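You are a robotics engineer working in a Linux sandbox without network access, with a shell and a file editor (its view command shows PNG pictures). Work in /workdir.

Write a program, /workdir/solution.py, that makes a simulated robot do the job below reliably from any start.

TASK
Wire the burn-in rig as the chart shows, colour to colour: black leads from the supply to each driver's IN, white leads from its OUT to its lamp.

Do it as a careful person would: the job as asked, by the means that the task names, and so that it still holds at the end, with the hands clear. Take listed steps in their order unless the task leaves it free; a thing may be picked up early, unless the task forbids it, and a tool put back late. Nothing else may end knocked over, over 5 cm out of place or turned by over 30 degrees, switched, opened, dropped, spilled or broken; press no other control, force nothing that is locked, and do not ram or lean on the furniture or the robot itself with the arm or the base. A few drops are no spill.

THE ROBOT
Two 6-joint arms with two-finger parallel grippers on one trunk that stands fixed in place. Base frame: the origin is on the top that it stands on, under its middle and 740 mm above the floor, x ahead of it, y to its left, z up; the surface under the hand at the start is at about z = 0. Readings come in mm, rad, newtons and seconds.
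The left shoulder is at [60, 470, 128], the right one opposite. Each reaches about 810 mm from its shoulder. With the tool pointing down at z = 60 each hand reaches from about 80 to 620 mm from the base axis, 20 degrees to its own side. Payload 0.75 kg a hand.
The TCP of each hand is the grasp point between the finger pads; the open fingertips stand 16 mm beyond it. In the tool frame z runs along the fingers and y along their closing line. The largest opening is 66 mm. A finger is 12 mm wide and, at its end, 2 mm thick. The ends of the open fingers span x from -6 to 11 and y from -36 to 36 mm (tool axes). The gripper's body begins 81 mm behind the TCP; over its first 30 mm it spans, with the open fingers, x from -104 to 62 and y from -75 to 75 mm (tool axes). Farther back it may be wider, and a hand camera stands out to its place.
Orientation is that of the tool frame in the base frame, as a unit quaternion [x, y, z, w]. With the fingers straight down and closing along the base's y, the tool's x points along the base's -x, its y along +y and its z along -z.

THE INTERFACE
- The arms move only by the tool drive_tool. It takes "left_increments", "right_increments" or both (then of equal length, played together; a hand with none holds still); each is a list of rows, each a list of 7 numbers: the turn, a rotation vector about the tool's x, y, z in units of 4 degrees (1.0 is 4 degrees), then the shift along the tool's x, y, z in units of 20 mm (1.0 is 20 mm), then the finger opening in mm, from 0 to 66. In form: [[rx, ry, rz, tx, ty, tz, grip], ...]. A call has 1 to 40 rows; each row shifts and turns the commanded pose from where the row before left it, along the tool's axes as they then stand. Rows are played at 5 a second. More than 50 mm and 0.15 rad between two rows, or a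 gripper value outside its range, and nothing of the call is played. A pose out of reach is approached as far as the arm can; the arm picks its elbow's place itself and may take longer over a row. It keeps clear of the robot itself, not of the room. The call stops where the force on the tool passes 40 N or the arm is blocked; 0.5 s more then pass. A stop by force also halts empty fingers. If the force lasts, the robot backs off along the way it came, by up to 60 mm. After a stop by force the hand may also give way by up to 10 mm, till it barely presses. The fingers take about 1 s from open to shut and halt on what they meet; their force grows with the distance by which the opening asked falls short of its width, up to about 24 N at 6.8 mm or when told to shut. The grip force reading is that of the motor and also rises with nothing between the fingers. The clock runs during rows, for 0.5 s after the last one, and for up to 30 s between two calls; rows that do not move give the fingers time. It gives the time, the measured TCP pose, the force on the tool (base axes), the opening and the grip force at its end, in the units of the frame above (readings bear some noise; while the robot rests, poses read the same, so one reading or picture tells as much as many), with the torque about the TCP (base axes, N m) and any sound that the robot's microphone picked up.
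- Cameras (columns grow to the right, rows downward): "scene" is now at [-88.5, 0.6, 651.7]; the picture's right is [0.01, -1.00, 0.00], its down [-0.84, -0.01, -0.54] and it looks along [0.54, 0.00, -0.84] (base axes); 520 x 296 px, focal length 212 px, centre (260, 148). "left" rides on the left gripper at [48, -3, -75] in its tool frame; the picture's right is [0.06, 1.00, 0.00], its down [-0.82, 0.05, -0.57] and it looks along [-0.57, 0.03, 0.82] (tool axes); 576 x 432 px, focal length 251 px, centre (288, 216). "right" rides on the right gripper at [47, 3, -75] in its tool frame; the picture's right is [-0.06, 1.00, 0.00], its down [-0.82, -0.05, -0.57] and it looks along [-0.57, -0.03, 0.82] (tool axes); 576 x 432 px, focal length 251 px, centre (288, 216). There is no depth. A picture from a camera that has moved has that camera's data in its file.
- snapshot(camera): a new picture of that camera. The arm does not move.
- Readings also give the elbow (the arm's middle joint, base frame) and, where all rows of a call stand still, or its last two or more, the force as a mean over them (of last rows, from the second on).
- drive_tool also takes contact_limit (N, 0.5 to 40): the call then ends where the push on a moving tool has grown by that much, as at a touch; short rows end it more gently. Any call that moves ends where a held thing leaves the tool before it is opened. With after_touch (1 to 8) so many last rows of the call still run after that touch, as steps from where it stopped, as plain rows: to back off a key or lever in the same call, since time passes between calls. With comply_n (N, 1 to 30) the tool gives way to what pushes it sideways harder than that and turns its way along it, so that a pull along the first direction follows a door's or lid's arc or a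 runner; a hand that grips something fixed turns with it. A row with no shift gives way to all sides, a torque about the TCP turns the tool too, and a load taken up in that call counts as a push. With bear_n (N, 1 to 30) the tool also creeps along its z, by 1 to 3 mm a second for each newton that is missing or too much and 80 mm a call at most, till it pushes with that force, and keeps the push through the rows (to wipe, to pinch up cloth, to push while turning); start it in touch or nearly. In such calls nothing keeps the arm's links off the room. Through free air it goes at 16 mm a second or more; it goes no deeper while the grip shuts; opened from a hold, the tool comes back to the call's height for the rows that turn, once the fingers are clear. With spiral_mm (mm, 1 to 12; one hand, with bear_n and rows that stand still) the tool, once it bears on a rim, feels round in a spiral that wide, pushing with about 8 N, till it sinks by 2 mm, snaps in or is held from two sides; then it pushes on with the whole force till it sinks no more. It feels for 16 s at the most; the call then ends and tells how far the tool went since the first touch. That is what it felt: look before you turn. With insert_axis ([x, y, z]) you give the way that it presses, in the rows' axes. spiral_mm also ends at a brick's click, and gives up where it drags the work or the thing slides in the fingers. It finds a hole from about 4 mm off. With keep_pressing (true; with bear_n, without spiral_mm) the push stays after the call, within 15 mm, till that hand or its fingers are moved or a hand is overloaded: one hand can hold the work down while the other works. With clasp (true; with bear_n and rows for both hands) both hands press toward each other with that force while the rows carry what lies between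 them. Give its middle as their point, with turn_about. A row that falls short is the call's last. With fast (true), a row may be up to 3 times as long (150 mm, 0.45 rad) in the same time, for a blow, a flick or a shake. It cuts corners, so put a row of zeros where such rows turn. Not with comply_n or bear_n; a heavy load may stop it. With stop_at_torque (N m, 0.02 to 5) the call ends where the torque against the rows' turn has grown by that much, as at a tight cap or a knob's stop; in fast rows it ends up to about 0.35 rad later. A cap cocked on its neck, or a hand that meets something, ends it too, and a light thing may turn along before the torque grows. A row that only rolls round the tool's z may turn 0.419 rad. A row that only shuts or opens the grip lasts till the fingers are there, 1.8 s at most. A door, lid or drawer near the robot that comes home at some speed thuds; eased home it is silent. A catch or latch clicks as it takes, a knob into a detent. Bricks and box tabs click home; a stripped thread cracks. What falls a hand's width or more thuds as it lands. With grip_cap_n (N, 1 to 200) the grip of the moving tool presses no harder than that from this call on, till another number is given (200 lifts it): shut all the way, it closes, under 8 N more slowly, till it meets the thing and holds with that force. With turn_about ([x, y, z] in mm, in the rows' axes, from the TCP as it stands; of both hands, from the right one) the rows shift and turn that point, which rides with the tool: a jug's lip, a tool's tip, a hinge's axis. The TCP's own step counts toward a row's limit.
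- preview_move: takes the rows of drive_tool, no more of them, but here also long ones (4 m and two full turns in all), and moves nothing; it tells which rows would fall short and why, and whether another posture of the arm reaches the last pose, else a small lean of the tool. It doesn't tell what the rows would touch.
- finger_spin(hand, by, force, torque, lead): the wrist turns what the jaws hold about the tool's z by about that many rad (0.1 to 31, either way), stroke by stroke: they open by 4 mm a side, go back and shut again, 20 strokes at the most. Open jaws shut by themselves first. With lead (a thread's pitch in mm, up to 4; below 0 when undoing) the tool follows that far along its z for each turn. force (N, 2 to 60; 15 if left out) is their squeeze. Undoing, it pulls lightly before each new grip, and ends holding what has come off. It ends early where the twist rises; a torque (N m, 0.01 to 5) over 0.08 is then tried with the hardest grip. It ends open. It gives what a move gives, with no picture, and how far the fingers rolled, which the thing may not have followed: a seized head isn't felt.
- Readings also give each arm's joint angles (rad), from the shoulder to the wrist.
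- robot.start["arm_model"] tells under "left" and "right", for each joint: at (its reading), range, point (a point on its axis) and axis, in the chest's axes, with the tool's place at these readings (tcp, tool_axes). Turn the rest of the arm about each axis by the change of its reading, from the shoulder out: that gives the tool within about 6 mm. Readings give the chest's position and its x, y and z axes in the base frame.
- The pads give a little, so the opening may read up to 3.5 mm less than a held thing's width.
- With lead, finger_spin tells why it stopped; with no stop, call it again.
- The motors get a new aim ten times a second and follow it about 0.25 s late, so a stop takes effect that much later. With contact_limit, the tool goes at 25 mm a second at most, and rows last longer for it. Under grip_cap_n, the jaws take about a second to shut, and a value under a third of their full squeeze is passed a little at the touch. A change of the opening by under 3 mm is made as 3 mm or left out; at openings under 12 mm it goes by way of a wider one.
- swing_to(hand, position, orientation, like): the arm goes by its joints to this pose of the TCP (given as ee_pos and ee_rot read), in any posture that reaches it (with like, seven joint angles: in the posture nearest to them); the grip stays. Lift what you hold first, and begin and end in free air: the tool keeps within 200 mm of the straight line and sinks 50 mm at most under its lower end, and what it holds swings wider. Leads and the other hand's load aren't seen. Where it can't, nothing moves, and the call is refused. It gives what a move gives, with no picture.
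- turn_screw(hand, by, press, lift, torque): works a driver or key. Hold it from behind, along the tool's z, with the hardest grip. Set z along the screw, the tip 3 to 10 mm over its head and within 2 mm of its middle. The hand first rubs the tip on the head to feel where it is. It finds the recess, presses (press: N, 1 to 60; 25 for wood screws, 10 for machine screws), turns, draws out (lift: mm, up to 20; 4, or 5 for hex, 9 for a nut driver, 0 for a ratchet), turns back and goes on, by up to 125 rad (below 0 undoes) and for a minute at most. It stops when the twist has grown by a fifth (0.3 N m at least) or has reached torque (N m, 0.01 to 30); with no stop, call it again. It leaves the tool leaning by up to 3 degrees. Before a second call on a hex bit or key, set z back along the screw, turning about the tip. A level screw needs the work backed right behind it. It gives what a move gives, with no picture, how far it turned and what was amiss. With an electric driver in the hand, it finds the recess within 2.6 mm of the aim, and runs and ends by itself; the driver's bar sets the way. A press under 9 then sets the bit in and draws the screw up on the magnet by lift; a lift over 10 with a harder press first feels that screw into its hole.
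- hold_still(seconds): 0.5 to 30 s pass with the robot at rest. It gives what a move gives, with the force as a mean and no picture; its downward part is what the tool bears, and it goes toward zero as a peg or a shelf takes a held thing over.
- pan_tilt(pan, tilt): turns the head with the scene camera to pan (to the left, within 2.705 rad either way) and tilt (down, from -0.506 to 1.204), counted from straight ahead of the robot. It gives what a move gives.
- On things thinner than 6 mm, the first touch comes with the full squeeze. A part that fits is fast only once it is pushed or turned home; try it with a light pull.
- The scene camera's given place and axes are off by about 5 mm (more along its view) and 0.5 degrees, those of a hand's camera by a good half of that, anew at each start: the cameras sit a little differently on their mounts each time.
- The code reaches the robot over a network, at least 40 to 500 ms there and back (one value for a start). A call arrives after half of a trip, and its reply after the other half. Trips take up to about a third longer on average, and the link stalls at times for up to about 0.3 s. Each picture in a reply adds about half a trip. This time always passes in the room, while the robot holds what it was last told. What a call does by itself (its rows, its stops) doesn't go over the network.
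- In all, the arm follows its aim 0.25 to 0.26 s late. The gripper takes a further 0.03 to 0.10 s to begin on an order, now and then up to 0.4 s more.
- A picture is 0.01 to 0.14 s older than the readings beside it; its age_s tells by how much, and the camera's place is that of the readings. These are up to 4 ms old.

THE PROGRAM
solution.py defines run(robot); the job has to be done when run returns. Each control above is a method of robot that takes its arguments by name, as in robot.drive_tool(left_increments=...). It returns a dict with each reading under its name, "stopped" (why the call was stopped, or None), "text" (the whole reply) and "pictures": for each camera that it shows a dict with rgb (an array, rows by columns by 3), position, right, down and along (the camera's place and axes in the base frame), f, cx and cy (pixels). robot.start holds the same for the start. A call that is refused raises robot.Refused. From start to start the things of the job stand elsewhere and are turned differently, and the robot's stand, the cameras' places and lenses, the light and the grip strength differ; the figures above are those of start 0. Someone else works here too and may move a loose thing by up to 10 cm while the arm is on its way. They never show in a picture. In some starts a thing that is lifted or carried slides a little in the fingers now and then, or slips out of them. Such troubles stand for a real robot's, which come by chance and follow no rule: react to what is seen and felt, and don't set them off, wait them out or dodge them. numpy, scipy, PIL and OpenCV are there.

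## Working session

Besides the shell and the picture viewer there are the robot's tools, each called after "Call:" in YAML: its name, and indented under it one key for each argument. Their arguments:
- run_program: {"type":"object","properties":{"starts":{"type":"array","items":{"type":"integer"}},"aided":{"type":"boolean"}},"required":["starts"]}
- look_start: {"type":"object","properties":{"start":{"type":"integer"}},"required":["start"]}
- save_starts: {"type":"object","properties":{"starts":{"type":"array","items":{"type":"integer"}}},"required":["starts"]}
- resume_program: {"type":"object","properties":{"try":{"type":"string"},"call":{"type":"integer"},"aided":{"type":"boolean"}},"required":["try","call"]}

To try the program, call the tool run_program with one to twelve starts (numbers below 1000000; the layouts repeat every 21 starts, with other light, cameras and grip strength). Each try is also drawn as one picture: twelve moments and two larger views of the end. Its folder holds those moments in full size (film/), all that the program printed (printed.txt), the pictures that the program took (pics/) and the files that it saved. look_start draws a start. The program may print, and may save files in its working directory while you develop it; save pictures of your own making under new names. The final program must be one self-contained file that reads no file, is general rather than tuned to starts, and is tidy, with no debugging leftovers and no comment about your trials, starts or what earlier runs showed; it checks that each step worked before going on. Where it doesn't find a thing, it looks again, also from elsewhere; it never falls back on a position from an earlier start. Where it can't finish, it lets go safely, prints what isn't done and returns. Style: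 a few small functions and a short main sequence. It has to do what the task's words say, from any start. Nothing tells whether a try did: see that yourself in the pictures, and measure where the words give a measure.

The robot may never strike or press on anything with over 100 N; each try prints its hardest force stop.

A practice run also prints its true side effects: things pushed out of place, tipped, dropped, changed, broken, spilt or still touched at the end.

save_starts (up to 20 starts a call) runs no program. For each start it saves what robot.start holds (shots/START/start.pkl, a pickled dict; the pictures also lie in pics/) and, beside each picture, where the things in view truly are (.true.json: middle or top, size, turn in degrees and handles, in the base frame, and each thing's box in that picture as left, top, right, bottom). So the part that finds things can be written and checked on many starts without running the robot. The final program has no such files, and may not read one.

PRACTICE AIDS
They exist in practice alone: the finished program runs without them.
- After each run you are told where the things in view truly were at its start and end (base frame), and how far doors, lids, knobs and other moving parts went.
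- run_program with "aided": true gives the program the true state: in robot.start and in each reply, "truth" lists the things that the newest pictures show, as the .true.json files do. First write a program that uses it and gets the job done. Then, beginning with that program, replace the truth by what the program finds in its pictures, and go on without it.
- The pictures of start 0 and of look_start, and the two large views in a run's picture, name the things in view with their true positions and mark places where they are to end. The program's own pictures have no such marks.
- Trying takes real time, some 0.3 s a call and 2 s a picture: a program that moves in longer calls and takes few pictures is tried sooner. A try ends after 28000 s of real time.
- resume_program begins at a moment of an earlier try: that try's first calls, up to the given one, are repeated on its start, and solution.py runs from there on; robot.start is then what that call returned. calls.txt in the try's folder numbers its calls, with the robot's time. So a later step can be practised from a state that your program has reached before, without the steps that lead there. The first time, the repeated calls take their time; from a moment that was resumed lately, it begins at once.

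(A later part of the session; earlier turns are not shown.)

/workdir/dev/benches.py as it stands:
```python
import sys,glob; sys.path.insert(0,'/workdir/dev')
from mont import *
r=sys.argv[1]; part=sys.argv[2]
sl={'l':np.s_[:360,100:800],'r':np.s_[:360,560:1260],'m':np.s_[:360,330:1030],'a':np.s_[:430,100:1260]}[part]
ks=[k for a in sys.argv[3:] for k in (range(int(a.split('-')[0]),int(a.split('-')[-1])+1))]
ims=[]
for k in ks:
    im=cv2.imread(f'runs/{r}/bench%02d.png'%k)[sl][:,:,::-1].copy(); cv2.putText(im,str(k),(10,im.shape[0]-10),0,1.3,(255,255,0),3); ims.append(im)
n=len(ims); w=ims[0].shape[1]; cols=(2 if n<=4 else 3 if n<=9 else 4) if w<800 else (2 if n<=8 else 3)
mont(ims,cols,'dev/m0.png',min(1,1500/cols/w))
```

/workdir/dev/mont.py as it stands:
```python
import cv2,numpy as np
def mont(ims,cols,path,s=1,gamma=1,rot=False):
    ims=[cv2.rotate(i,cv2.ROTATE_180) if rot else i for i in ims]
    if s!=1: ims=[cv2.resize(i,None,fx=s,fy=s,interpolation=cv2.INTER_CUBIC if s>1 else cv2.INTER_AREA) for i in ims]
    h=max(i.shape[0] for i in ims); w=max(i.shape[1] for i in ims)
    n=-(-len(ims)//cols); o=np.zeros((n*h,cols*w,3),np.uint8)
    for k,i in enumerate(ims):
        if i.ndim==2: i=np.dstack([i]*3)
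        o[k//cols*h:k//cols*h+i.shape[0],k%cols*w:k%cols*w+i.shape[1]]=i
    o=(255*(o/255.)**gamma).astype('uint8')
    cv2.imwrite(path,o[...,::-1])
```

View /workdir/dev/m0.png

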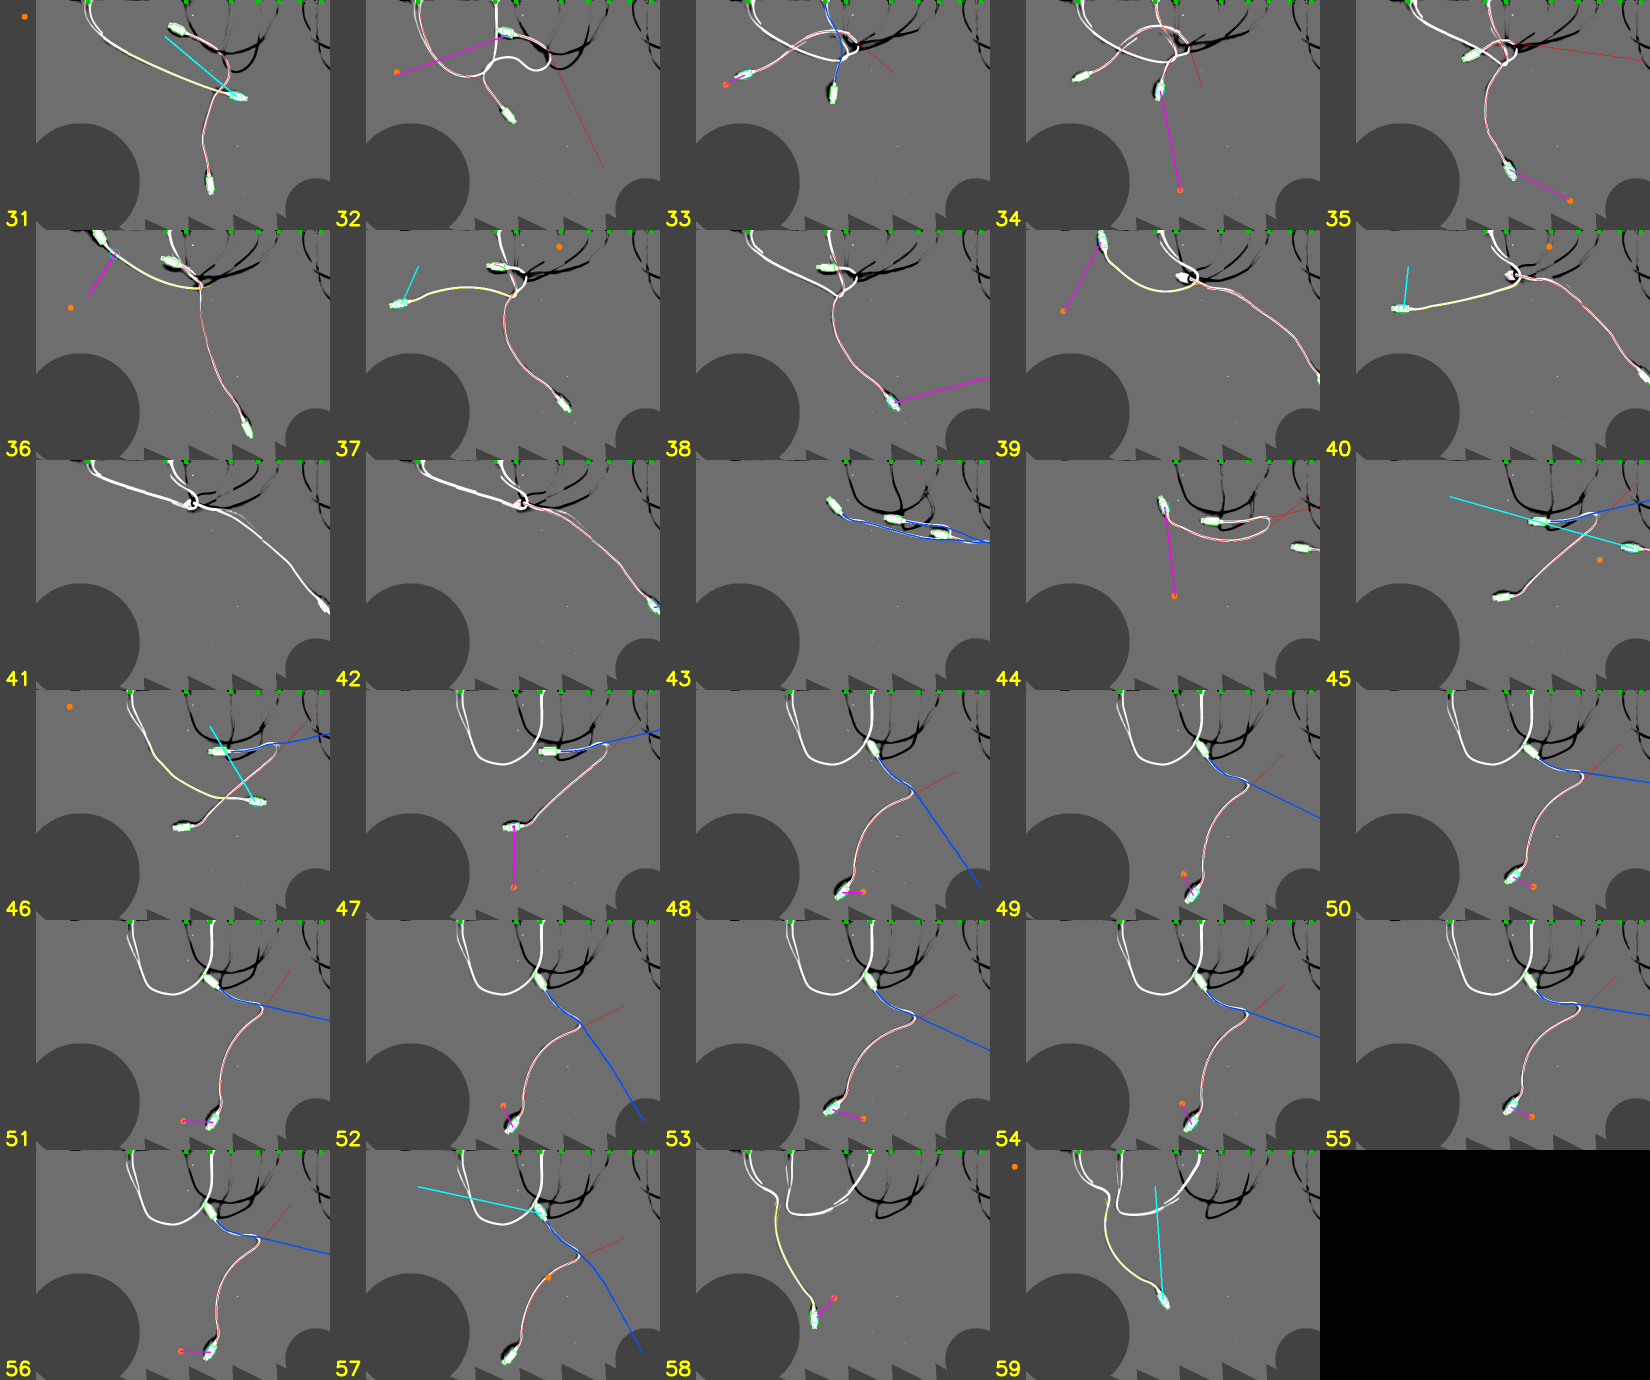

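```bash
cd /workdir && sed -n "/== cycle 15 /,/== cycle 17 /p" runs/037_start59/fine.txt | cut -c1-260 | grep -v "sweep\|park"; python3 dev/benches.py 037_start59 m 13-16
```

```text
== cycle 15 filled 7 t 1309.1 call 859 real 974
  leads black 1 [207]
  leads white 8 []
  job l black plug [-244.9   12.5 -121.2] lean 0.0 -> 21 [-75  21   0 -15]
     1358.0 look_closely l [-243.2   12.7   97.6 -121.4   -0.2   -0.3] 65.5 [-2.6, 12.7, -1.2]  
   close [2.2 1.1 0. ] crowding 0.11
     1359.4 take_hold l [-239.6   16.8   84.9 -120.9   -0.4   -0.4] 24.2 [2.6, -13.7, 0.6]  
     1361.0 take_hold l [-241.6   16.7   33.7 -121.2   -0.5   -0.4] 24.2 [1.2, -1.5, 3.3]  
     1361.9 take_hold l [-241.4   15.5   33.6 -121.2   -0.1   -0.2] 24.2 [0.7, -2.1, -2.7]  
     1362.9 take_hold l [-241.6   15.9   34.  -121.2   -0.3   -0.2] 24.2 [-0.1, -0.2, -5.5]  
     1363.9 take_hold l [-241.8   15.6   34.6 -121.2   -0.2   -0.3] 24.2 [1.2, -4.7, -3.5]  
     1364.8 take_hold l [-241.    16.1   33.9 -121.4   -0.3    0. ] 24.2 [3.0, -15.1, -2.4]  
     1365.8 take_hold l [-241.1   17.1   35.  -121.    -0.5   -0.2] 24.2 [0.2, 0.0, -5.3]  
     1366.8 take_hold l [-241.3   14.8   36.7 -121.1    0.2    0.2] 24.2 [1.7, -7.3, -3.0]  
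     1368.8 take_hold l [-241.7   13.1   28.2 -121.4    1.     0.7] 24.2 [-0.2, -1.2, 12.2]  
     1369.7 take_hold l [-242.2   13.    28.3 -121.4    1.1    0.6] 24.2 [2.0, -6.2, 2.3]  
     1371.7 take_hold l [-242.6   12.8   28.3 -121.4    1.1    0.6] 10.9 [1.7, -10.0, 1.5]  
   held 10.9 off [-1.  -2.5  8.8 -0.2  1.1  0.6]
     1377.4 do l [-75.1  22.2  67.6  -0.1  -0.3 -14.5] 10.9 [4.9, -7.5, -1.7]  
     1378.8 line_up l [-56.9  26.3  59.6   0.    0.1 -15.4] 10.9 [-7.9, 9.9, -0.1]  
     1380.7 line_up l [-32.   26.6  59.7  -0.1  -0.  -15.2] 10.9 [-10.5, 12.9, -1.3]  
     1381.7 line_up l [-30.2  25.3  59.4   0.1   0.3 -15.4] 10.9 [1.9, -2.0, 2.2]  
     1382.6 line_up l [-32.6  27.6  56.8  -0.2  -0.2 -15. ] 10.9 [3.4, -4.5, 0.1]  
     1383.6 line_up l [-32.2  27.9  56.6  -0.3  -0.1 -14.7] 10.9 [-6.8, 9.0, -0.3]  
     1384.6 line_up l [-31.1  25.8  59.3   0.2  -0.1 -15.2] 10.9 [-7.1, 9.1, -0.6]  
     1385.6 line_up l [-31.7  27.5  54.4   0.1   0.2 -14.8] 10.9 [10.6, -13.1, -0.6]  
     1386.5 line_up l [-32.7  26.9  56.8  -0.3  -0.1 -15. ] 10.9 [-7.5, 9.1, -2.1]  
     1387.5 line_up l [-31.3  26.8  58.7  -0.1   0.1 -15. ] 10.9 [-8.0, 10.6, -1.4]  
     1388.5 line_up l [-31.8  26.4  58.8  -0.   -0.  -15.1] 10.9 [-0.2, -0.7, 0.7]  
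   in hand [ 1.  -0.  22.3] -> [-1.2  1.3 22.3] pitch 5 gap 10.9 hole [ 0.   0.1 -0.5]
     1392.1 feel l [-33.8  25.2  54.    1.3   4.9 -15. ] 10.9 [10.0, -15.3, -0.6]  
     1393.4 feel l [-26.1  26.4  59.    1.3   4.9 -15.2] 10.9 [-9.5, 11.9, -1.2]  
     1394.5 feel l [-27.9  26.   57.3   1.6   4.9 -15.2] 10.9 [9.2, -11.3, 0.2]  
     1395.5 feel l [-28.5  26.7  54.7   1.4   5.2 -14.8] 10.9 [0.4, -0.9, -1.4]  
     1396.5 feel l [-29.1  24.7  57.9   1.3   4.8 -15.1] 10.9 [-3.2, 5.0, -3.6]  
     1397.5 feel l [-28.   25.7  58.1   1.3   5.3 -14.9] 10.9 [4.2, -6.2, -0.8]  
     1398.5 feel l [-29.5  25.3  54.5   1.4   4.9 -15.4] 10.9 [3.4, -4.2, -1.4]  
     1399.5 feel l [-28.6  26.7  56.5   1.7   4.9 -14.8] 10.9 [-5.7, 10.2, -1.6]  
     1400.5 feel l [-29.   25.7  58.3   1.2   5.1 -14.9] 10.9 [-2.7, 4.2, -3.0]  
     1401.5 feel l [-28.3  24.5  57.8   1.4   5.2 -15.5] 10.9 [2.4, -3.5, 0.8]  
     1402.6 feel l [-24.1  26.   59.2   1.    5.2 -14.9] 10.9 [-10.3, 10.3, -1.8]  
     1406.3 feel l [-22.2  25.7  59.5   1.6   5.1 -15.3] 10.9 [-9.4, 7.9, 0.8]  
   felt 3.6
     1407.4 press l [-21.6  25.4  60.    1.4   4.9 -14.7] 10.9 [-18.3, 16.5, 0.2]  
     1408.6 press l [-20.2  25.8  59.9   1.    5.1 -14.9] 10.9 [-13.3, 3.1, 4.1]  
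     1409.8 press l [-19.7  25.4  60.    1.6   4.9 -15.1] 10.9 [-24.4, 12.3, 0.3]  
     1411.0 press l [-19.2  25.5  60.4   1.4   4.9 -15.1] 10.9 [-30.2, 17.1, -0.5]  
     1412.1 press l [-18.9  25.5  60.6   1.1   5.1 -15.1] 10.9 [-26.3, 9.9, 3.5]  
     1413.3 press l [-18.3  25.5  60.9   1.2   5.1 -15.1] 10.9 [-32.4, 17.3, -0.3]  
     1414.5 press l [-17.2  25.8  61.6   1.6   5.  -14.9] 10.9 [0.3, 0.2, 1.1]  stopped in row 3 (left hand): the force on the tool passed its limit at 40 N (the readings are from after the stop); the commanded pose is now the measured one
  TROUBLE in drive : the left arm did not get there: stopped in row 3 (left hand): the force on the tool passed its limit at 40 N (the readings are from after the stop); the commanded pose is now the measured one
     1420.9 do l [-236.    13.3   31.1 -121.3    0.2    1.6] 10.9 [1.6, -1.2, 12.0]  
     1422.7 stand_clear l [-236.9   15.5   21.1 -121.3   -0.7    0.9] 23.8 [1.1, -1.6, 4.8]  
     1424.5 stand_clear l [-237.2   16.9   98.6 -121.5   -1.6    1. ] 23.8 [0.0, -0.8, -4.6]  
     1429.7 anchor l [-177.7  473.9  299.9   -0.2    0.9   -1.6] 65.5 [1.1, -0.9, 3.6]  
== cycle 16 filled 7 t 1429.7 call 941 real 1074
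  leads black 1 [207]
  leads white 8 []
  job l black plug [-235.1   14.7 -114.7] lean 0.0 -> 21 [-75  21   0 -15]
     1476.9 look_closely l [-237.4   17.    96.7 -114.7   -0.4   -0.1] 65.5 [-2.6, 13.0, -2.1]  
   close [ 1.7  0.9 -4.5] crowding 0.03
     1478.2 take_hold l [-234.1   18.6   86.  -119.3   -0.1   -0.3] 24.2 [0.0, -1.6, 4.3]  
     1479.8 take_hold l [-231.2   19.5   30.2 -119.2   -0.3    0.1] 24.2 [0.4, -1.7, 3.3]  
     1480.7 take_hold l [-232.9   18.5   32.4 -119.2   -0.1   -0.2] 24.2 [-2.3, 8.4, -2.4]  
     1481.7 take_hold l [-232.8   18.2   32.8 -119.3   -0.2   -0. ] 24.2 [-1.9, 9.3, -1.0]  
     1482.7 take_hold l [-232.7   17.1   33.6 -119.1    0.    -0.1] 24.2 [-2.1, 9.7, -2.2]  
     1484.7 take_hold l [-234.3   16.7   16.3 -119.6    0.     0.2] 24.2 [-0.8, -2.3, 9.8]  
     1485.7 take_hold l [-234.2   16.8   16.3 -119.5    0.1    0.3] 24.2 [1.3, -3.2, 2.6]  
     1487.9 take_hold l [-234.5   16.6   16.3 -119.7   -0.1    0.2] 10.9 [-1.4, 2.7, -0.4]  
   held 10.9 off [-2.1 -0.7 -0.7 -0.4 -0.1  0.2]
     1493.3 do l [-74.6  22.7  62.   -0.2  -0.3 -14.2] 10.9 [6.1, -11.3, -1.9]  
     1494.7 line_up l [-58.4  23.8  44.2   0.   -0.2 -14.8] 10.9 [-7.1, 11.0, 0.4]  
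     1496.5 line_up l [-32.9  23.5  43.   -0.1  -0.1 -14.8] 10.9 [-9.1, 11.9, -1.4]  
     1497.5 line_up l [-33.4  24.7  41.2   0.2  -0.3 -14.5] 10.9 [5.4, -6.6, -1.7]  
     1498.5 line_up l [-33.4  23.4  42.4  -0.1  -0.4 -15. ] 10.9 [4.4, -6.9, -2.6]  
     1499.4 line_up l [-33.3  25.   42.2  -0.2  -0.1 -14.4] 10.9 [2.0, -2.9, -4.6]  
     1500.4 line_up l [-32.6  23.4  42.9   0.2  -0.1 -14.8] 10.9 [6.7, -8.9, -1.9]  
     1501.4 line_up l [-33.7  24.1  43.4  -0.2  -0.4 -14.7] 10.9 [4.6, -6.5, -3.6]  
     1502.4 line_up l [-32.2  23.5  44.4   0.2   0.1 -15. ] 10.9 [6.9, -9.4, -2.6]  
     1503.3 line_up l [-33.4  24.3  44.8   0.   -0.2 -14.6] 10.9 [6.3, -7.5, -2.6]  
     1504.3 line_up l [-33.5  23.   46.2  -0.1  -0.1 -15.1] 10.9 [7.5, -10.6, -2.2]  
   in hand [-0.4  0.  10.4] -> [-2.4  1.3 13.1] pitch -1 gap 10.9 hole [ 0.  -0.1 -0.7]
     1507.3 feel l [-33.4  23.1  48.2  -0.   -0.5 -15.3] 10.9 [-7.2, 9.7, -1.5]  
     1508.7 feel l [-26.3  21.9  55.6  -0.   -0.  -15.9] 10.9 [-9.7, 12.8, -0.6]  
     1509.8 feel l [-26.2  21.8  55.6  -0.   -0.  -15.9] 10.9 [-6.7, 9.9, -0.7]  
     1510.8 feel l [-27.5  22.9  51.7  -0.4  -0.6 -15.1] 10.9 [-7.2, 12.9, -1.1]  
     1511.8 feel l [-27.4  22.7  47.7  -0.1  -0.5 -15.2] 10.9 [3.0, -3.1, 3.6]  
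     1513.0 feel l [-23.   23.1  49.4  -0.2  -0.9 -15.1] 10.9 [-12.5, 13.2, -2.1]  
     1516.7 feel l [-22.4  23.   48.2  -0.6  -0.3 -15. ] 10.9 [-6.7, 3.5, -1.4]  
     1520.3 feel l [-23.7  23.1  48.6  -0.3  -1.  -15.1] 10.9 [-14.6, 12.8, -4.4]  
     1523.9 feel l [-22.5  22.7  48.5  -0.1  -0.7 -15. ] 10.9 [-14.3, 14.2, -3.3]  
   felt 2.2
     1525.0 press l [-21.2  22.7  48.2  -0.5  -0.9 -14.8] 10.9 [-17.6, 14.4, -2.6]  
     1526.2 press l [-20.2  22.7  48.3  -0.4  -0.8 -14.9] 10.9 [-15.0, 4.7, -7.5]  
     1527.4 press l [-18.7  22.2  48.5   0.   -0.6 -14.9] 10.9 [-24.2, 14.8, -3.7]  
     1528.5 press l [-16.2  22.6  48.2  -0.9  -0.4 -14.9] 10.9 [-20.2, 5.5, -5.4]  
     1529.9 press l [-14.7  22.3  48.3   0.2  -0.8 -14.9] 10.9 [-29.3, 13.9, -5.2] snap 
     1530.9 press l [-14.6  22.5  48.1   0.3  -0.8 -14.8] 10.9 [-3.7, 4.8, -2.1]  
   press True 10.1 [-3.7, 4.8, -2.1]
     1532.6 let_go l [-15.2  22.2  48.6   0.3  -0.9 -15. ] 23.8 [1.0, -2.9, 0.7]  
     1534.2 let_go l [-15.   29.   96.8   0.5  -1.2 -14.1] 23.8 [-5.2, 7.5, -4.7]  
     1538.8 anchor l [-178.9  475.5  304.4   -0.2    1.5   -0.4] 65.9 [0.2, 0.5, 2.4]  
== cycle 17 filled 8 t 1538.8 call 1015 real 1144
```

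```bash
cd /workdir && sed -n "/== cycle 18 /,/== cycle 20 /p" runs/037_start64/fine.txt | cut -c1-200 | grep -v "sweep\|park\|take_hold"; ls -d runs/*start10 runs/*start31 runs/*start73
```

```text
== cycle 18 filled 9 t 1849.2 call 1036 real 1214
  leads white 7 [319]
  job l white plug [-201.7   32.2 -105.1] lean 0.0 -> 159 [-75 159   0   0]
     1904.9 look_closely l [-201.7   33.1   99.2 -105.5   -0.     0.4] 66.0 [-3.4, 7.5, -0.4]  
   close [0.4 0.2 0. ] crowding 0.07
   held 13.0 off [ 0.7  0.2 -2.1  0.  -0.   0.3]
     1921.3 do l [-76.3 158.9  69.5   0.4   0.   -0.1] 13.0 [-1.1, 0.8, -2.6]  
     1922.9 line_up l [-60.5 159.7  46.5   0.    0.3  -0. ] 13.0 [-6.6, 4.5, 1.3]  
     1925.3 line_up l [-34.8 159.1  46.1  -0.2   0.   -0.2] 13.0 [-6.3, 4.9, -0.3]  
     1926.5 line_up l [-33.7 158.8  47.9  -0.3   0.1  -0.1] 13.0 [-5.0, 4.0, -0.7]  
   in hand [-2.4 -0.  11.4] -> [-1.8 -0.2  9.3] pitch 1 gap 13.0 hole [ 0.   0.3 -0.3]
     1930.0 feel l [-32.7 160.4  43.3   0.3   0.8   0.1] 13.0 [0.5, -0.9, 2.6]  
     1931.8 feel l [-28.7 159.5  43.6   0.2   0.7   0.2] 13.0 [-6.8, 4.2, 0.3]  
     1933.0 feel l [-27.8 159.1  45.3   0.1   0.4  -0.2] 13.0 [-5.5, 4.2, -1.7]  
     1934.2 feel l [-26.4 158.9  45.3   0.2   0.9  -0.1] 13.0 [4.3, -1.8, 2.1]  
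     1935.6 feel l [-24.1 160.6  44.8   0.2   0.8  -0.1] 13.0 [-10.4, 6.6, 3.0]  
     1939.5 feel l [-23.8 160.5  45.1  -0.1   0.7   0.3] 13.0 [-7.2, 1.7, -0.3]  
     1943.3 feel l [-22.1 159.1  45.6   0.4   1.1  -0.2] 13.0 [-10.7, 5.9, 3.2]  
     1947.2 feel l [-21.8 159.   44.7   0.2   1.1   0. ] 13.0 [-10.0, 5.6, -0.4]  
   felt 2.1
     1948.5 press l [-21.3 159.   44.8  -0.3   0.7   0.1] 13.0 [-12.6, 6.2, 0.9]  
     1949.9 press l [-20.1 158.7  45.1   0.1   0.6  -0.1] 13.0 [-19.7, 5.6, 1.2]  
     1951.3 press l [-19.6 159.   45.2  -0.3   0.6   0. ] 13.0 [-23.6, 6.8, 1.2]  
     1952.7 press l [-19.3 159.   45.2  -0.    0.7   0. ] 13.0 [-24.7, 5.1, 1.1]  
     1954.1 press l [-19.1 159.   45.2  -0.2   0.6   0. ] 13.0 [-29.4, 6.4, 1.1]  
     1955.5 press l [-17.5 159.2  45.   -0.4   0.9   0.3] 13.0 [-27.3, 3.8, 0.0]  
     1956.9 press l [-16.8 159.4  45.   -0.4   1.    0. ] 13.0 [-30.4, 4.0, -1.0]  
     1958.1 press l [-16.7 159.4  44.9  -0.4   1.1   0. ] 13.0 [3.4, -5.7, 6.1]  
   press False 7.3 [3.4, -5.7, 6.1]
     1960.0 seat l [-17.7 159.9  45.5   0.2   3.2  -0.9] 13.0 [31.0, -14.6, -6.3]  
     1961.8 line_up l [-60.4 160.1  42.1   0.2   0.4   0. ] 13.0 [6.6, -5.9, -2.7]  
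     1964.2 line_up l [-34.4 162.8  42.8  -0.3   0.7   0.3] 13.0 [-6.1, 6.2, 0.6]  
     1965.4 line_up l [-34.2 160.5  43.5   0.1   0.7   0.3] 13.0 [-6.4, 4.6, -1.0]  
     1966.6 line_up l [-33.7 158.9  44.6  -0.5   0.9  -0.2] 13.0 [5.3, -4.3, -3.7]  
   in hand [-1.8 -0.2  9.3] -> [-1.9 -0.3  9. ] pitch 2 gap 13.0 hole [ 0.   0.4 -0.3]
     1969.8 feel l [-32.2 160.5  43.6   0.2   2.1   0.3] 13.0 [7.0, -4.8, -3.0]  
     1971.4 feel l [-27.5 159.6  44.2   0.1   2.2   0.2] 13.0 [-6.1, 4.5, 0.4]  
     1973.0 feel l [-25.  160.9  44.1   0.1   2.3   0.3] 13.0 [-12.1, 6.4, 1.2]  
     1976.8 feel l [-24.8 160.3  44.    0.3   1.8   0.1] 13.0 [-5.0, -0.8, -2.2]  
     1980.7 feel l [-24.5 159.7  43.3  -0.    1.7   0.5] 13.0 [-15.7, 7.6, 0.4]  
     1984.5 feel l [-24.6 159.6  42.7   0.2   1.8   0.1] 13.0 [-12.2, 6.5, -2.4]  
   felt -0.4
     1985.9 press l [-24.7 159.6  42.8   0.2   1.7   0.2] 13.0 [-7.3, -0.2, -6.0]  
     1987.3 press l [-24.7 159.6  42.9  -0.1   1.7   0.2] 13.0 [-10.8, -2.7, -5.3]  
     1988.7 press l [-24.7 159.5  43.    0.1   1.8   0.2] 13.0 [-11.9, -2.9, -5.6]  
     1990.1 press l [-24.7 159.5  43.1   0.1   1.8   0.2] 13.0 [-14.8, -2.5, -6.2]  
     1991.3 press l [-24.7 159.4  43.1   0.1   1.8   0.1] 13.0 [0.2, 0.5, -1.9]  
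   press False -0.5 [0.2, 0.5, -1.9]
     1992.7 seat l [-31.8 160.7  44.    0.2   2.3   0.5] 13.0 [8.1, -7.2, -2.1]  
  TROUBLE in seat : the plug does not go into the red driver's socket for the white lead
     1998.9 do l [-199.8   35.3   22.8 -104.8   -0.3    0.2] 13.0 [1.1, -0.2, 3.8]  
     2000.9 stand_clear l [-200.3   35.3   22.  -104.8   -0.3    0.2] 23.9 [-0.1, -1.2, 2.8]  
     2003.0 stand_clear l [-200.1   36.1  103.7 -104.8   -0.5    0. ] 23.9 [0.1, -0.9, -4.9]  
     2008.1 anchor l [-176.   372.7  301.7    0.6    0.7   -0.2] 65.4 [1.1, 1.3, 2.9]  
== cycle 19 filled 9 t 2008.1 call 1122 real 1311
  leads white 7 [319]
  job l white plug [-199.1   34.3 -103.8] lean 0.0 -> 159 [-75 159   0   0]
     2064.4 look_closely l [-198.1   35.8   99.7 -104.2   -0.2    0.1] 65.4 [-2.6, 6.5, 0.2]  
   close [ 0.4 -0.1 -0.8] crowding 0.09
   held 13.0 off [-0.5  0.9 -1.1 -0.5 -0.1 -0. ]
     2082.6 do l [-75.2 159.6  70.4  -0.1  -0.1  -0.3] 13.0 [-2.7, 0.1, -3.4]  
     2084.2 line_up l [-59.2 158.8  48.1  -0.3   0.2  -0.3] 13.0 [-5.1, 4.7, 0.8]  
     2086.7 line_up l [-34.3 160.2  48.5  -0.4   0.2  -0.1] 13.0 [-6.4, 4.8, 0.5]  
     2087.9 line_up l [-34.8 159.   48.3   0.1  -0.1  -0.1] 13.0 [-6.5, 6.8, 0.0]  
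   in hand [-2.8  0.  12.4] -> [-3.   0.  10.3] pitch 1 gap 13.0 hole [0.  0.3 0.2]
     2092.1 feel l [-33.1 159.7  45.5  -0.4   0.8   0.2] 13.0 [4.6, -2.0, 2.0]  
     2093.7 feel l [-29.  159.6  45.8  -0.4   0.9   0.2] 13.0 [-6.6, 5.1, -0.9]  
     2094.9 feel l [-28.3 159.   45.2  -0.    0.4   0.1] 13.0 [-5.7, 5.9, 0.6]  
     2096.1 feel l [-28.  159.8  44.7  -0.    0.9   0.2] 13.0 [8.2, -6.8, -2.1]  
     2097.3 feel l [-28.6 159.1  45.8  -0.5   0.5  -0.2] 13.0 [-0.5, -0.6, -5.9]  
     2098.6 feel l [-27.7 159.2  46.7  -0.    1.    0.3] 13.0 [2.9, -3.0, -2.8]  
     2100.0 feel l [-24.  159.6  47.8  -0.1   0.7  -0.2] 13.0 [-9.7, 6.0, 0.3]  
     2103.8 feel l [-23.1 159.6  47.8  -0.4   0.8  -0.2] 13.0 [-8.7, 1.8, -8.9]  
     2107.7 feel l [-22.4 159.5  47.7   0.1   1.1  -0.3] 13.0 [-6.3, 3.1, -3.5]  
     2111.5 feel l [-22.2 159.5  47.6  -0.1   0.9  -0.2] 13.0 [-10.9, 3.9, -2.1]  
   felt 2.9
     2112.9 press l [-21.7 159.2  47.9  -0.2   0.5  -0.1] 13.0 [-16.5, 5.8, 0.5]  
     2114.3 press l [-17.6 159.4  47.5   0.2   1.2  -0.4] 13.0 [-15.2, 2.6, -0.9] snap 
     2115.6 press l [-17.3 159.4  47.4  -0.    1.1  -0.5] 13.0 [-0.3, -1.9, -1.7]  
   press True 7.9 [-0.3, -1.9, -1.7]
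     2117.5 let_go l [-17.1 159.9  47.1  -0.    1.2  -0.5] 23.9 [4.9, -4.2, 0.7]  
     2119.3 let_go l [-17.7 160.2 104.2  -0.1   1.2  -0.5] 23.9 [1.3, 0.1, -5.3]  
     2123.4 anchor l [-174.9  373.   304.6   -0.2    1.    -0.6] 65.7 [0.6, 1.0, 3.0]  
== cycle 20 filled 10 t 2123.4 call 1187 real 1380
runs/023_start10
runs/025_start10
runs/026_start10ls: cannot access 'runs/*start31': No such file or directory
ls: cannot access 'runs/*start73': No such file or directory
```

```bash
cd /workdir && python3 dev/s.py 023_start10 025_start10 026_start10; grep -h "pile" runs/026_start10/detail.txt | head; python3 dev/benches.py 026_start10 l 1-12
```

```text
023_start10 c27 f15  B B?s B B B p?p p p p?s?s p?p p?p p?p B B p?p p p?s B B W W W W W W W W 
      12:inspected 4; 27:inspected 16; end real 1282 cpu 151
025_start10 c19 f15  B B B B p B p! p B B B W W W W W W(7) W W 
      7:the left hand holds 16.0 mm and not 14; 19:inspected 16; end real 1013 cpu 108
026_start10 c1 f0   
      end real 122 cpu 14[ WARN:0@0.014] global loadsave.cpp:275 findDecoder imread_('runs/026_start10/bench02.png'): can't open/read file: check file path/integrity
Traceback (most recent call last):
  File "/workdir/dev/benches.py", line 8, in <module>
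    im=cv2.imread(f'runs/{r}/bench%02d.png'%k)[sl][:,:,::-1].copy(); cv2.putText(im,str(k),(10,im.shape[0]-10),0,1.3,(255,255,0),3); ims.append(im)
       ~~~~~~~~~~~~~~~~~~~~~~~~~~~~~~~~~~~~~~~^^^^
TypeError: 'NoneType' object is not subscriptable
```

```bash
cd /workdir && python3 dev/benches.py 025_start10 l 4-12; cat dev/abs.py dev/reg.py dev/res.py dev/lg.py dev/cyc.py
```

```text
"""The planner on an abstract model of the bench, from real first sweeps or random layouts."""
from sets import *
import glob,time
Arm.gets_through=lambda *a:True
def ab_piles(rig,b,ends):
    rank=lambda e:next(i for i,l in enumerate(b.L) if any(p is e.plug for p in l['p']))
    for a,c in combinations([e for e in ends if e.socket is None],2):
        if not same_lead(a,c) and norm(line_of(a)[:,None]-line_of(c)).min()<6: yield (a,c) if rank(a)>rank(c) else (c,a)
jobs.__globals__['find_piles']=ab_piles
def straight(a,b,n):
    u=unit(b-a); return np.column_stack([np.linspace(a+u*22,b-u*22,n),[bearing(u)]*n])
class AB(Bench):
    def __init__(s,leads,rig):
        s.L=leads; s.rig=rig; s.seen=np.ones(s.SIZE[::-1],np.float32); s.seen[:,abs(np.arange(s.SIZE[0])-s.pixels(rig.mast)[0])>560]=0
        for p,r in rig.robot_parts: cv2.circle(s.seen,s.pixels(p).astype(int).tolist(),r+14,0,-1)
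        s.shows={k:np.zeros_like(s.seen) for k in(BLACK,WHITE)}
        for l in leads:
            im=s.shows[l['kind']]
            if len(l['in'])==2:
                y=sorted(SOCKET_Y[k] for k in l['in']); r=(y[1]-y[0])/2; d=35+l['kind'].cable/2-1.6*r
                P=np.vstack([[0,y[1]],[-d,sum(y)/2]+r*towards(np.arange(90,271,10)),[0,y[0]]]); cv2.polylines(im,[np.int32(s.pixels(P))],False,1,4); continue
            cv2.polylines(im,[np.int32(s.pixels(np.array([l['p'][0][:2],l['p'][1][:2]])))],False,1,4)
            for p in l['p'][:2-len(l['in'])]: cv2.fillPoly(im,[np.int32(s.pixels(lay(p,[[-13,-7],[13,-7],[22,0],[13,7],[-13,7]])))],1)
        s.taken=np.maximum(*s.shows.values())
    def leads(s,kind,begun):
        out=[]
        for l in s.L:
            if l['kind'] is kind and len(l['in'])<2:
                a,b=l['p']; n=kind.cable//10+1
                if l['in']: out.append(End(kind,a,straight(a[:2],b[:2],n)[:-10],b[:2],l['in'][0]))
                else: out+=[End(kind,a,straight(a[:2],b[:2],n),b[:2],None),End(kind,b,straight(b[:2],a[:2],n),a[:2],None)]
        return out
def play(leads,rig,name):
    rig.filled=set(); tried=[]; log=''; ims=[]
    for n in range(45):
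        b=AB(leads,rig); j=next(jobs(rig,b,tried[:]),None)
        if j is None: log+=' NONE'; break
        tried.append(j); l=next(l for l in leads if len(l['in'])<2 and any(p is j.end.plug for p in l['p']))
        if l['p'][0] is not j.end.plug: l['p'].reverse()
        bur=any(same_lead(j.end,lo) for _,lo in ab_piles(rig,b,b.leads(BLACK,{})+b.leads(WHITE,{}))); log+='!'*bur; leads[:]=[o for o in leads if o is not l]+[l]
        cov=j.socket is not None and not l['in'] and max([intrusion(rig,np.linspace(o['p'][0][:2],o['p'][1][:2],12),[j.socket]).max() for o in leads if o is not l and not o['in']],default=0)==1
        if not l['in'] or j.socket is None:
            im=draw(b,[j.end],j)[:440,100:-100].copy(); cv2.putText(im,str(n+1),(10,430),0,1.3,(255,255,0),3); ims.append(im)
        if j.socket is None:
            log+=(' ' if not l['in'] else '')+('p' if j.grip is BY_PLUG else 's')+('' if j.end.kind is rig.due else "'")
            far=l['p'][1]; ch=j.leaves-far[:2]; L=l['kind'].cable+44
            l['p'][0]=np.r_[j.leaves,wrap(j.end.plug[2]+j.route[-1][3]-j.route[0][3])]
            leads.remove(l) if 0 else 0
            if 0: log=log[:-1]+'f' if log[-1]=='p' else log[:-2]+"f'"; l['p'][1]=np.r_[lay(l['p'][0],[[-.98*L,0]])[0],l['p'][0][2]+180]
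            elif not l['in']: l['p'][1]=np.r_[far[:2]+ch*excess(1-.98*L/norm(ch)),bearing(-ch)]
        else:
            log+=(' ' if not l['in'] else '')+j.end.kind.name[0].upper()+'#'*int(cov); rig.filled.add(j.socket); l['in'].append(j.socket); tried=[]
            l['p']=[np.r_[j.leaves,wrap(180+1.3*wrap(bearing(j.leaves-BACKS[j.socket])-180))],np.r_[BACKS[j.socket],0]]
        if len(rig.filled)==16: break
    print(name,n+1,log,'cpu %d'%time.process_time(),flush=True); return ims
def random_leads(rng,rig):
    out=[]
    for kind,xs in((BLACK,(-150,-15)),(WHITE,(-330,-50))):
        for side in(1,1,-1,-1):
            while 1:
                c=np.array([rng.uniform(*xs),side*rng.uniform(110,330)]); h=90+rng.uniform(-18,18); L=kind.cable+44
                p=[np.r_[c+towards(h)*L/2,h],np.r_[c-towards(h)*L/2,h-180]]; line=np.linspace(p[0][:2],p[1][:2],30)
                if line[:,0].max()<-15 and abs(line[:,1]-rig.mast[1]).max()<530 and all(norm(line-q).min()>r+35 for q,r in rig.robot_parts) and all(norm(np.linspace(o['p'][0][:2],o['p'][1][:2],30)[:,None]-line[[0,-1]]).min()>22 and norm(line[:,None]-np.array(o['p'])[:,:2]).min()>22 for o in out): break
            out.append(dict(kind=kind,p=p,**{'in':[]}))
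    return out
for a in sys.argv[1:]:
    d,b,rig=next(benches(([f[5:] for f in sorted(glob.glob('runs/02[356]_start%s'%a)+glob.glob('runs/019_start%s'%a)) if os.path.exists(f+'/log.pkl')] or ['019_start%d'%(int(a)%6)])[-1])); leads=[]
    if int(a)<20 and a!='18':
        for kind in(BLACK,WHITE):
            for e in b.leads(kind,{})[:8]:
                if all(norm(e.plug[:2]-l['p'][1][:2])>5 for l in leads): leads.append(dict(kind=kind,p=[e.plug,np.r_[e.far,e.course[-1,2]]],**{'in':[]}))
    else: leads=random_leads(np.random.default_rng(int(a)),rig)
    np.random.default_rng(int(a)).shuffle(leads)
    mont(play(leads,rig,a)[:18],3,f'/tmp/abs{a}.png',0.43)
"""Lead finding on all logged sweeps: cycles where the count of ends is not as it should be. reg.py RUN..."""
from cyc import *
import glob,os,re
def cached(r):
    f=f'/tmp/bb_{r}.pkl'
    if not os.path.exists(f):
        L,V,rig=load(r); out=[]
        for c in L['cycles']:
            if sum(v.cycle==c['n'] and v.tag=='sweep' for v in V)<14: continue
            b=bench_of(L,V,rig,c['n']); out.append((c['n'],c['filled'],{k.name:np.uint8(255*s) for k,s in b.shows.items()},b.seen>0,b.taken>0))
        import zlib; open(f,'wb').write(zlib.compress(pickle.dumps((out,dict(start=L['start'],place=L['place'],colours=L['colours']))),1))
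    import zlib; out,M=pickle.loads(zlib.decompress(open(f,'rb').read())); rig=fake(M['start'],M['place'],M['colours'])
    for n,filled,sh,seen,taken in out:
        b=Bench.__new__(Bench); b.shows={k:np.float32(sh[k.name])/255 for k in(BLACK,WHITE)}; b.seen=np.float32(seen); b.taken=np.float32(taken); rig.filled=set(filled); yield n,b,rig
if __name__=='__main__':
  ims=[]; tag=sys.argv[1]
  for r in sorted(os.path.basename(p) for a in sys.argv[2:] for p in glob.glob(f'runs/{a}*')):
    bad=[];last=None
    for n,b,rig in cached(r):
        ends=[];odd=''
        for k in(BLACK,WHITE):
            if rig.empty(k):
                es=b.leads(k,rig.begun(k)); ends+=es[:len(rig.empty(k))]; want=len(rig.empty(k))
                single=sum(e.socket is None and sum(same_lead(e,o) for o in es)<2 for e in es); half=sum(e.socket is not None for e in es)
                if len(es)!=want or single or half!=len(rig.begun(k)): odd+=f'{k.name[0]}{len(es)}/{want}s{single}h{half}'
        if odd:
            bad.append(f'{n}:{odd}')
            if odd!=last: im=draw(b,ends)[:450,100:-100].copy(); cv2.putText(im,f'{r} {n} {odd}',(10,440),0,1.2,(255,255,0),3); ims.append(im)
        last=odd
    print(r,*bad,flush=True)
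  pickle.dump(ims,open(f'/tmp/odd{tag}.pkl','wb'))
"""Writes a dev solution.py that goes on from a logged cycle: res.py RUN CYCLE [max cycles]"""
import sys,re,subprocess
r,n=sys.argv[1],int(sys.argv[2]); most=int(sys.argv[3]) if len(sys.argv)>3 else 99
open('/tmp/x_res.py','w').write(f'''
def run(robot):
    import pickle
    L=pickle.load(open('/workdir/runs/{r}/log.pkl','rb'))
    now=robot.start; robot.start=dict(L['start']); robot.start.update({{k:v for k,v in now.items() if k.startswith(('left_','right_')) }})
    keep=dict(L['start']); arms=[]
    for side in('left','right'):
        cur=robot.start; robot.start=keep; A=Arm.anchor; Arm.anchor=lambda s:None; a=Arm(robot,side); Arm.anchor=A; robot.start=cur; a.take(now); a.anchor(); arms.append(a)
    rig=Rig.__new__(Rig); rig.arms=arms; rig.filled=set(L['cycles'][{n-1}]['filled']); rig.left_at={{}}; rig.laid=[]; rig.colours=L['colours']; rig.set_place(L['place'])
    for a,p in zip(arms,L['par']): a.offsets,a.mount_error=p; a.take(now); a.anchor()
    adv=advance; count=[0]
    def limited(*a):
        count[0]+=1
        if count[0]>{most}: sweep(rig); raise KeyboardInterrupt
        adv(*a)
    globals()['advance']=limited
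    try: wire(rig)
    except KeyboardInterrupt: pass
    print('filled',len(rig.filled))
''')
subprocess.run(['python3','dev/mk.py','/tmp/x_res.py'])
print([l for l in open(f'runs/{r}/detail.txt') if l.startswith(f'== cycle {n} ')])
import sys; sys.path.insert(0,'/workdir/dev')
from offline import *
class LV(View):
    def __getattr__(s,n):
        if n!='rgb': raise AttributeError(n)
        return cv2.imread(s.file)[:,:,::-1].copy()
def load(r):
    L=pickle.load(open(f'/workdir/runs/{r}/log.pkl','rb')); V=[]
    for d in L['views']:
        v=LV.__new__(LV); v.__dict__.update(d); v.file=f'/workdir/runs/{r}/v%04d.png'%v.n; V.append(v)
    rig=fake(L['start'],L['place'],L['colours'])
    for a,p in zip(rig.arms,L['par']): a.offsets,a.mount_error=p
    return L,V,rig
def overlay(v,kind,P,S=4,R=(34,64),c=None):
    c=v.pixels(P[:3,3] if c is None else c).astype(int); o=c-R
    im=cv2.resize(cv2.getRectSubPix(v.rgb,(2*R[0],2*R[1]),(c[0]-.5,c[1]-.5)),None,fx=S,fy=S,interpolation=cv2.INTER_CUBIC)
    im=(255*(im/255.)**.6).astype('uint8')
    pts,_=plug_edges(kind,OUTLINE,carry(np.linalg.inv(P),v.pose[:3,3]),True)
    for p in (v.pixels(carry(P,pts.reshape(-1,3)))-o+.5)*S-.5: cv2.circle(im,tuple(np.round(p).astype(int).tolist()),1,(255,0,0),-1)
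    for p in (v.pixels(carry(P,[[kind.tip,0,0]]))-o+.5)*S-.5: cv2.circle(im,tuple(np.round(p).astype(int).tolist()),2,(0,0,255),-1)
    return im[::-1,::-1]
def true_plug(v,rig,near):
    W=rig.arms[0].base
    return min([t for t in v.truth if 'plug' in t['name']],key=lambda t:norm(carry(W,t['centre'])-near))
"""Replays the perception and the choice of a logged cycle: cyc.py RUN CYCLE..."""
from lg import *
def bench_of(L,V,rig,n):
    rig.filled=set(L['cycles'][n-1]['filled'])
    return Bench([v for v in V if v.cycle==n and v.tag=='sweep'],rig)
if __name__=='__main__':
    L,V,rig=load(sys.argv[1]); ims=[]
    for n in map(int,sys.argv[2:]):
        b=bench_of(L,V,rig,n); ends=[]
        for k in(BLACK,WHITE):
            if rig.empty(k):
                print(n,k.name,'plugs',[(round(s,2),p) for s,p in b.plugs(k)])
                es=b.leads(k,rig.begun(k)); ends+=es
                for e in es: print('   ',e.plug,e.far,e.socket)
        ims.append(draw(b,ends))
    mont(ims,1,'dev/m0.png',1 if len(ims)<3 else .7)
```

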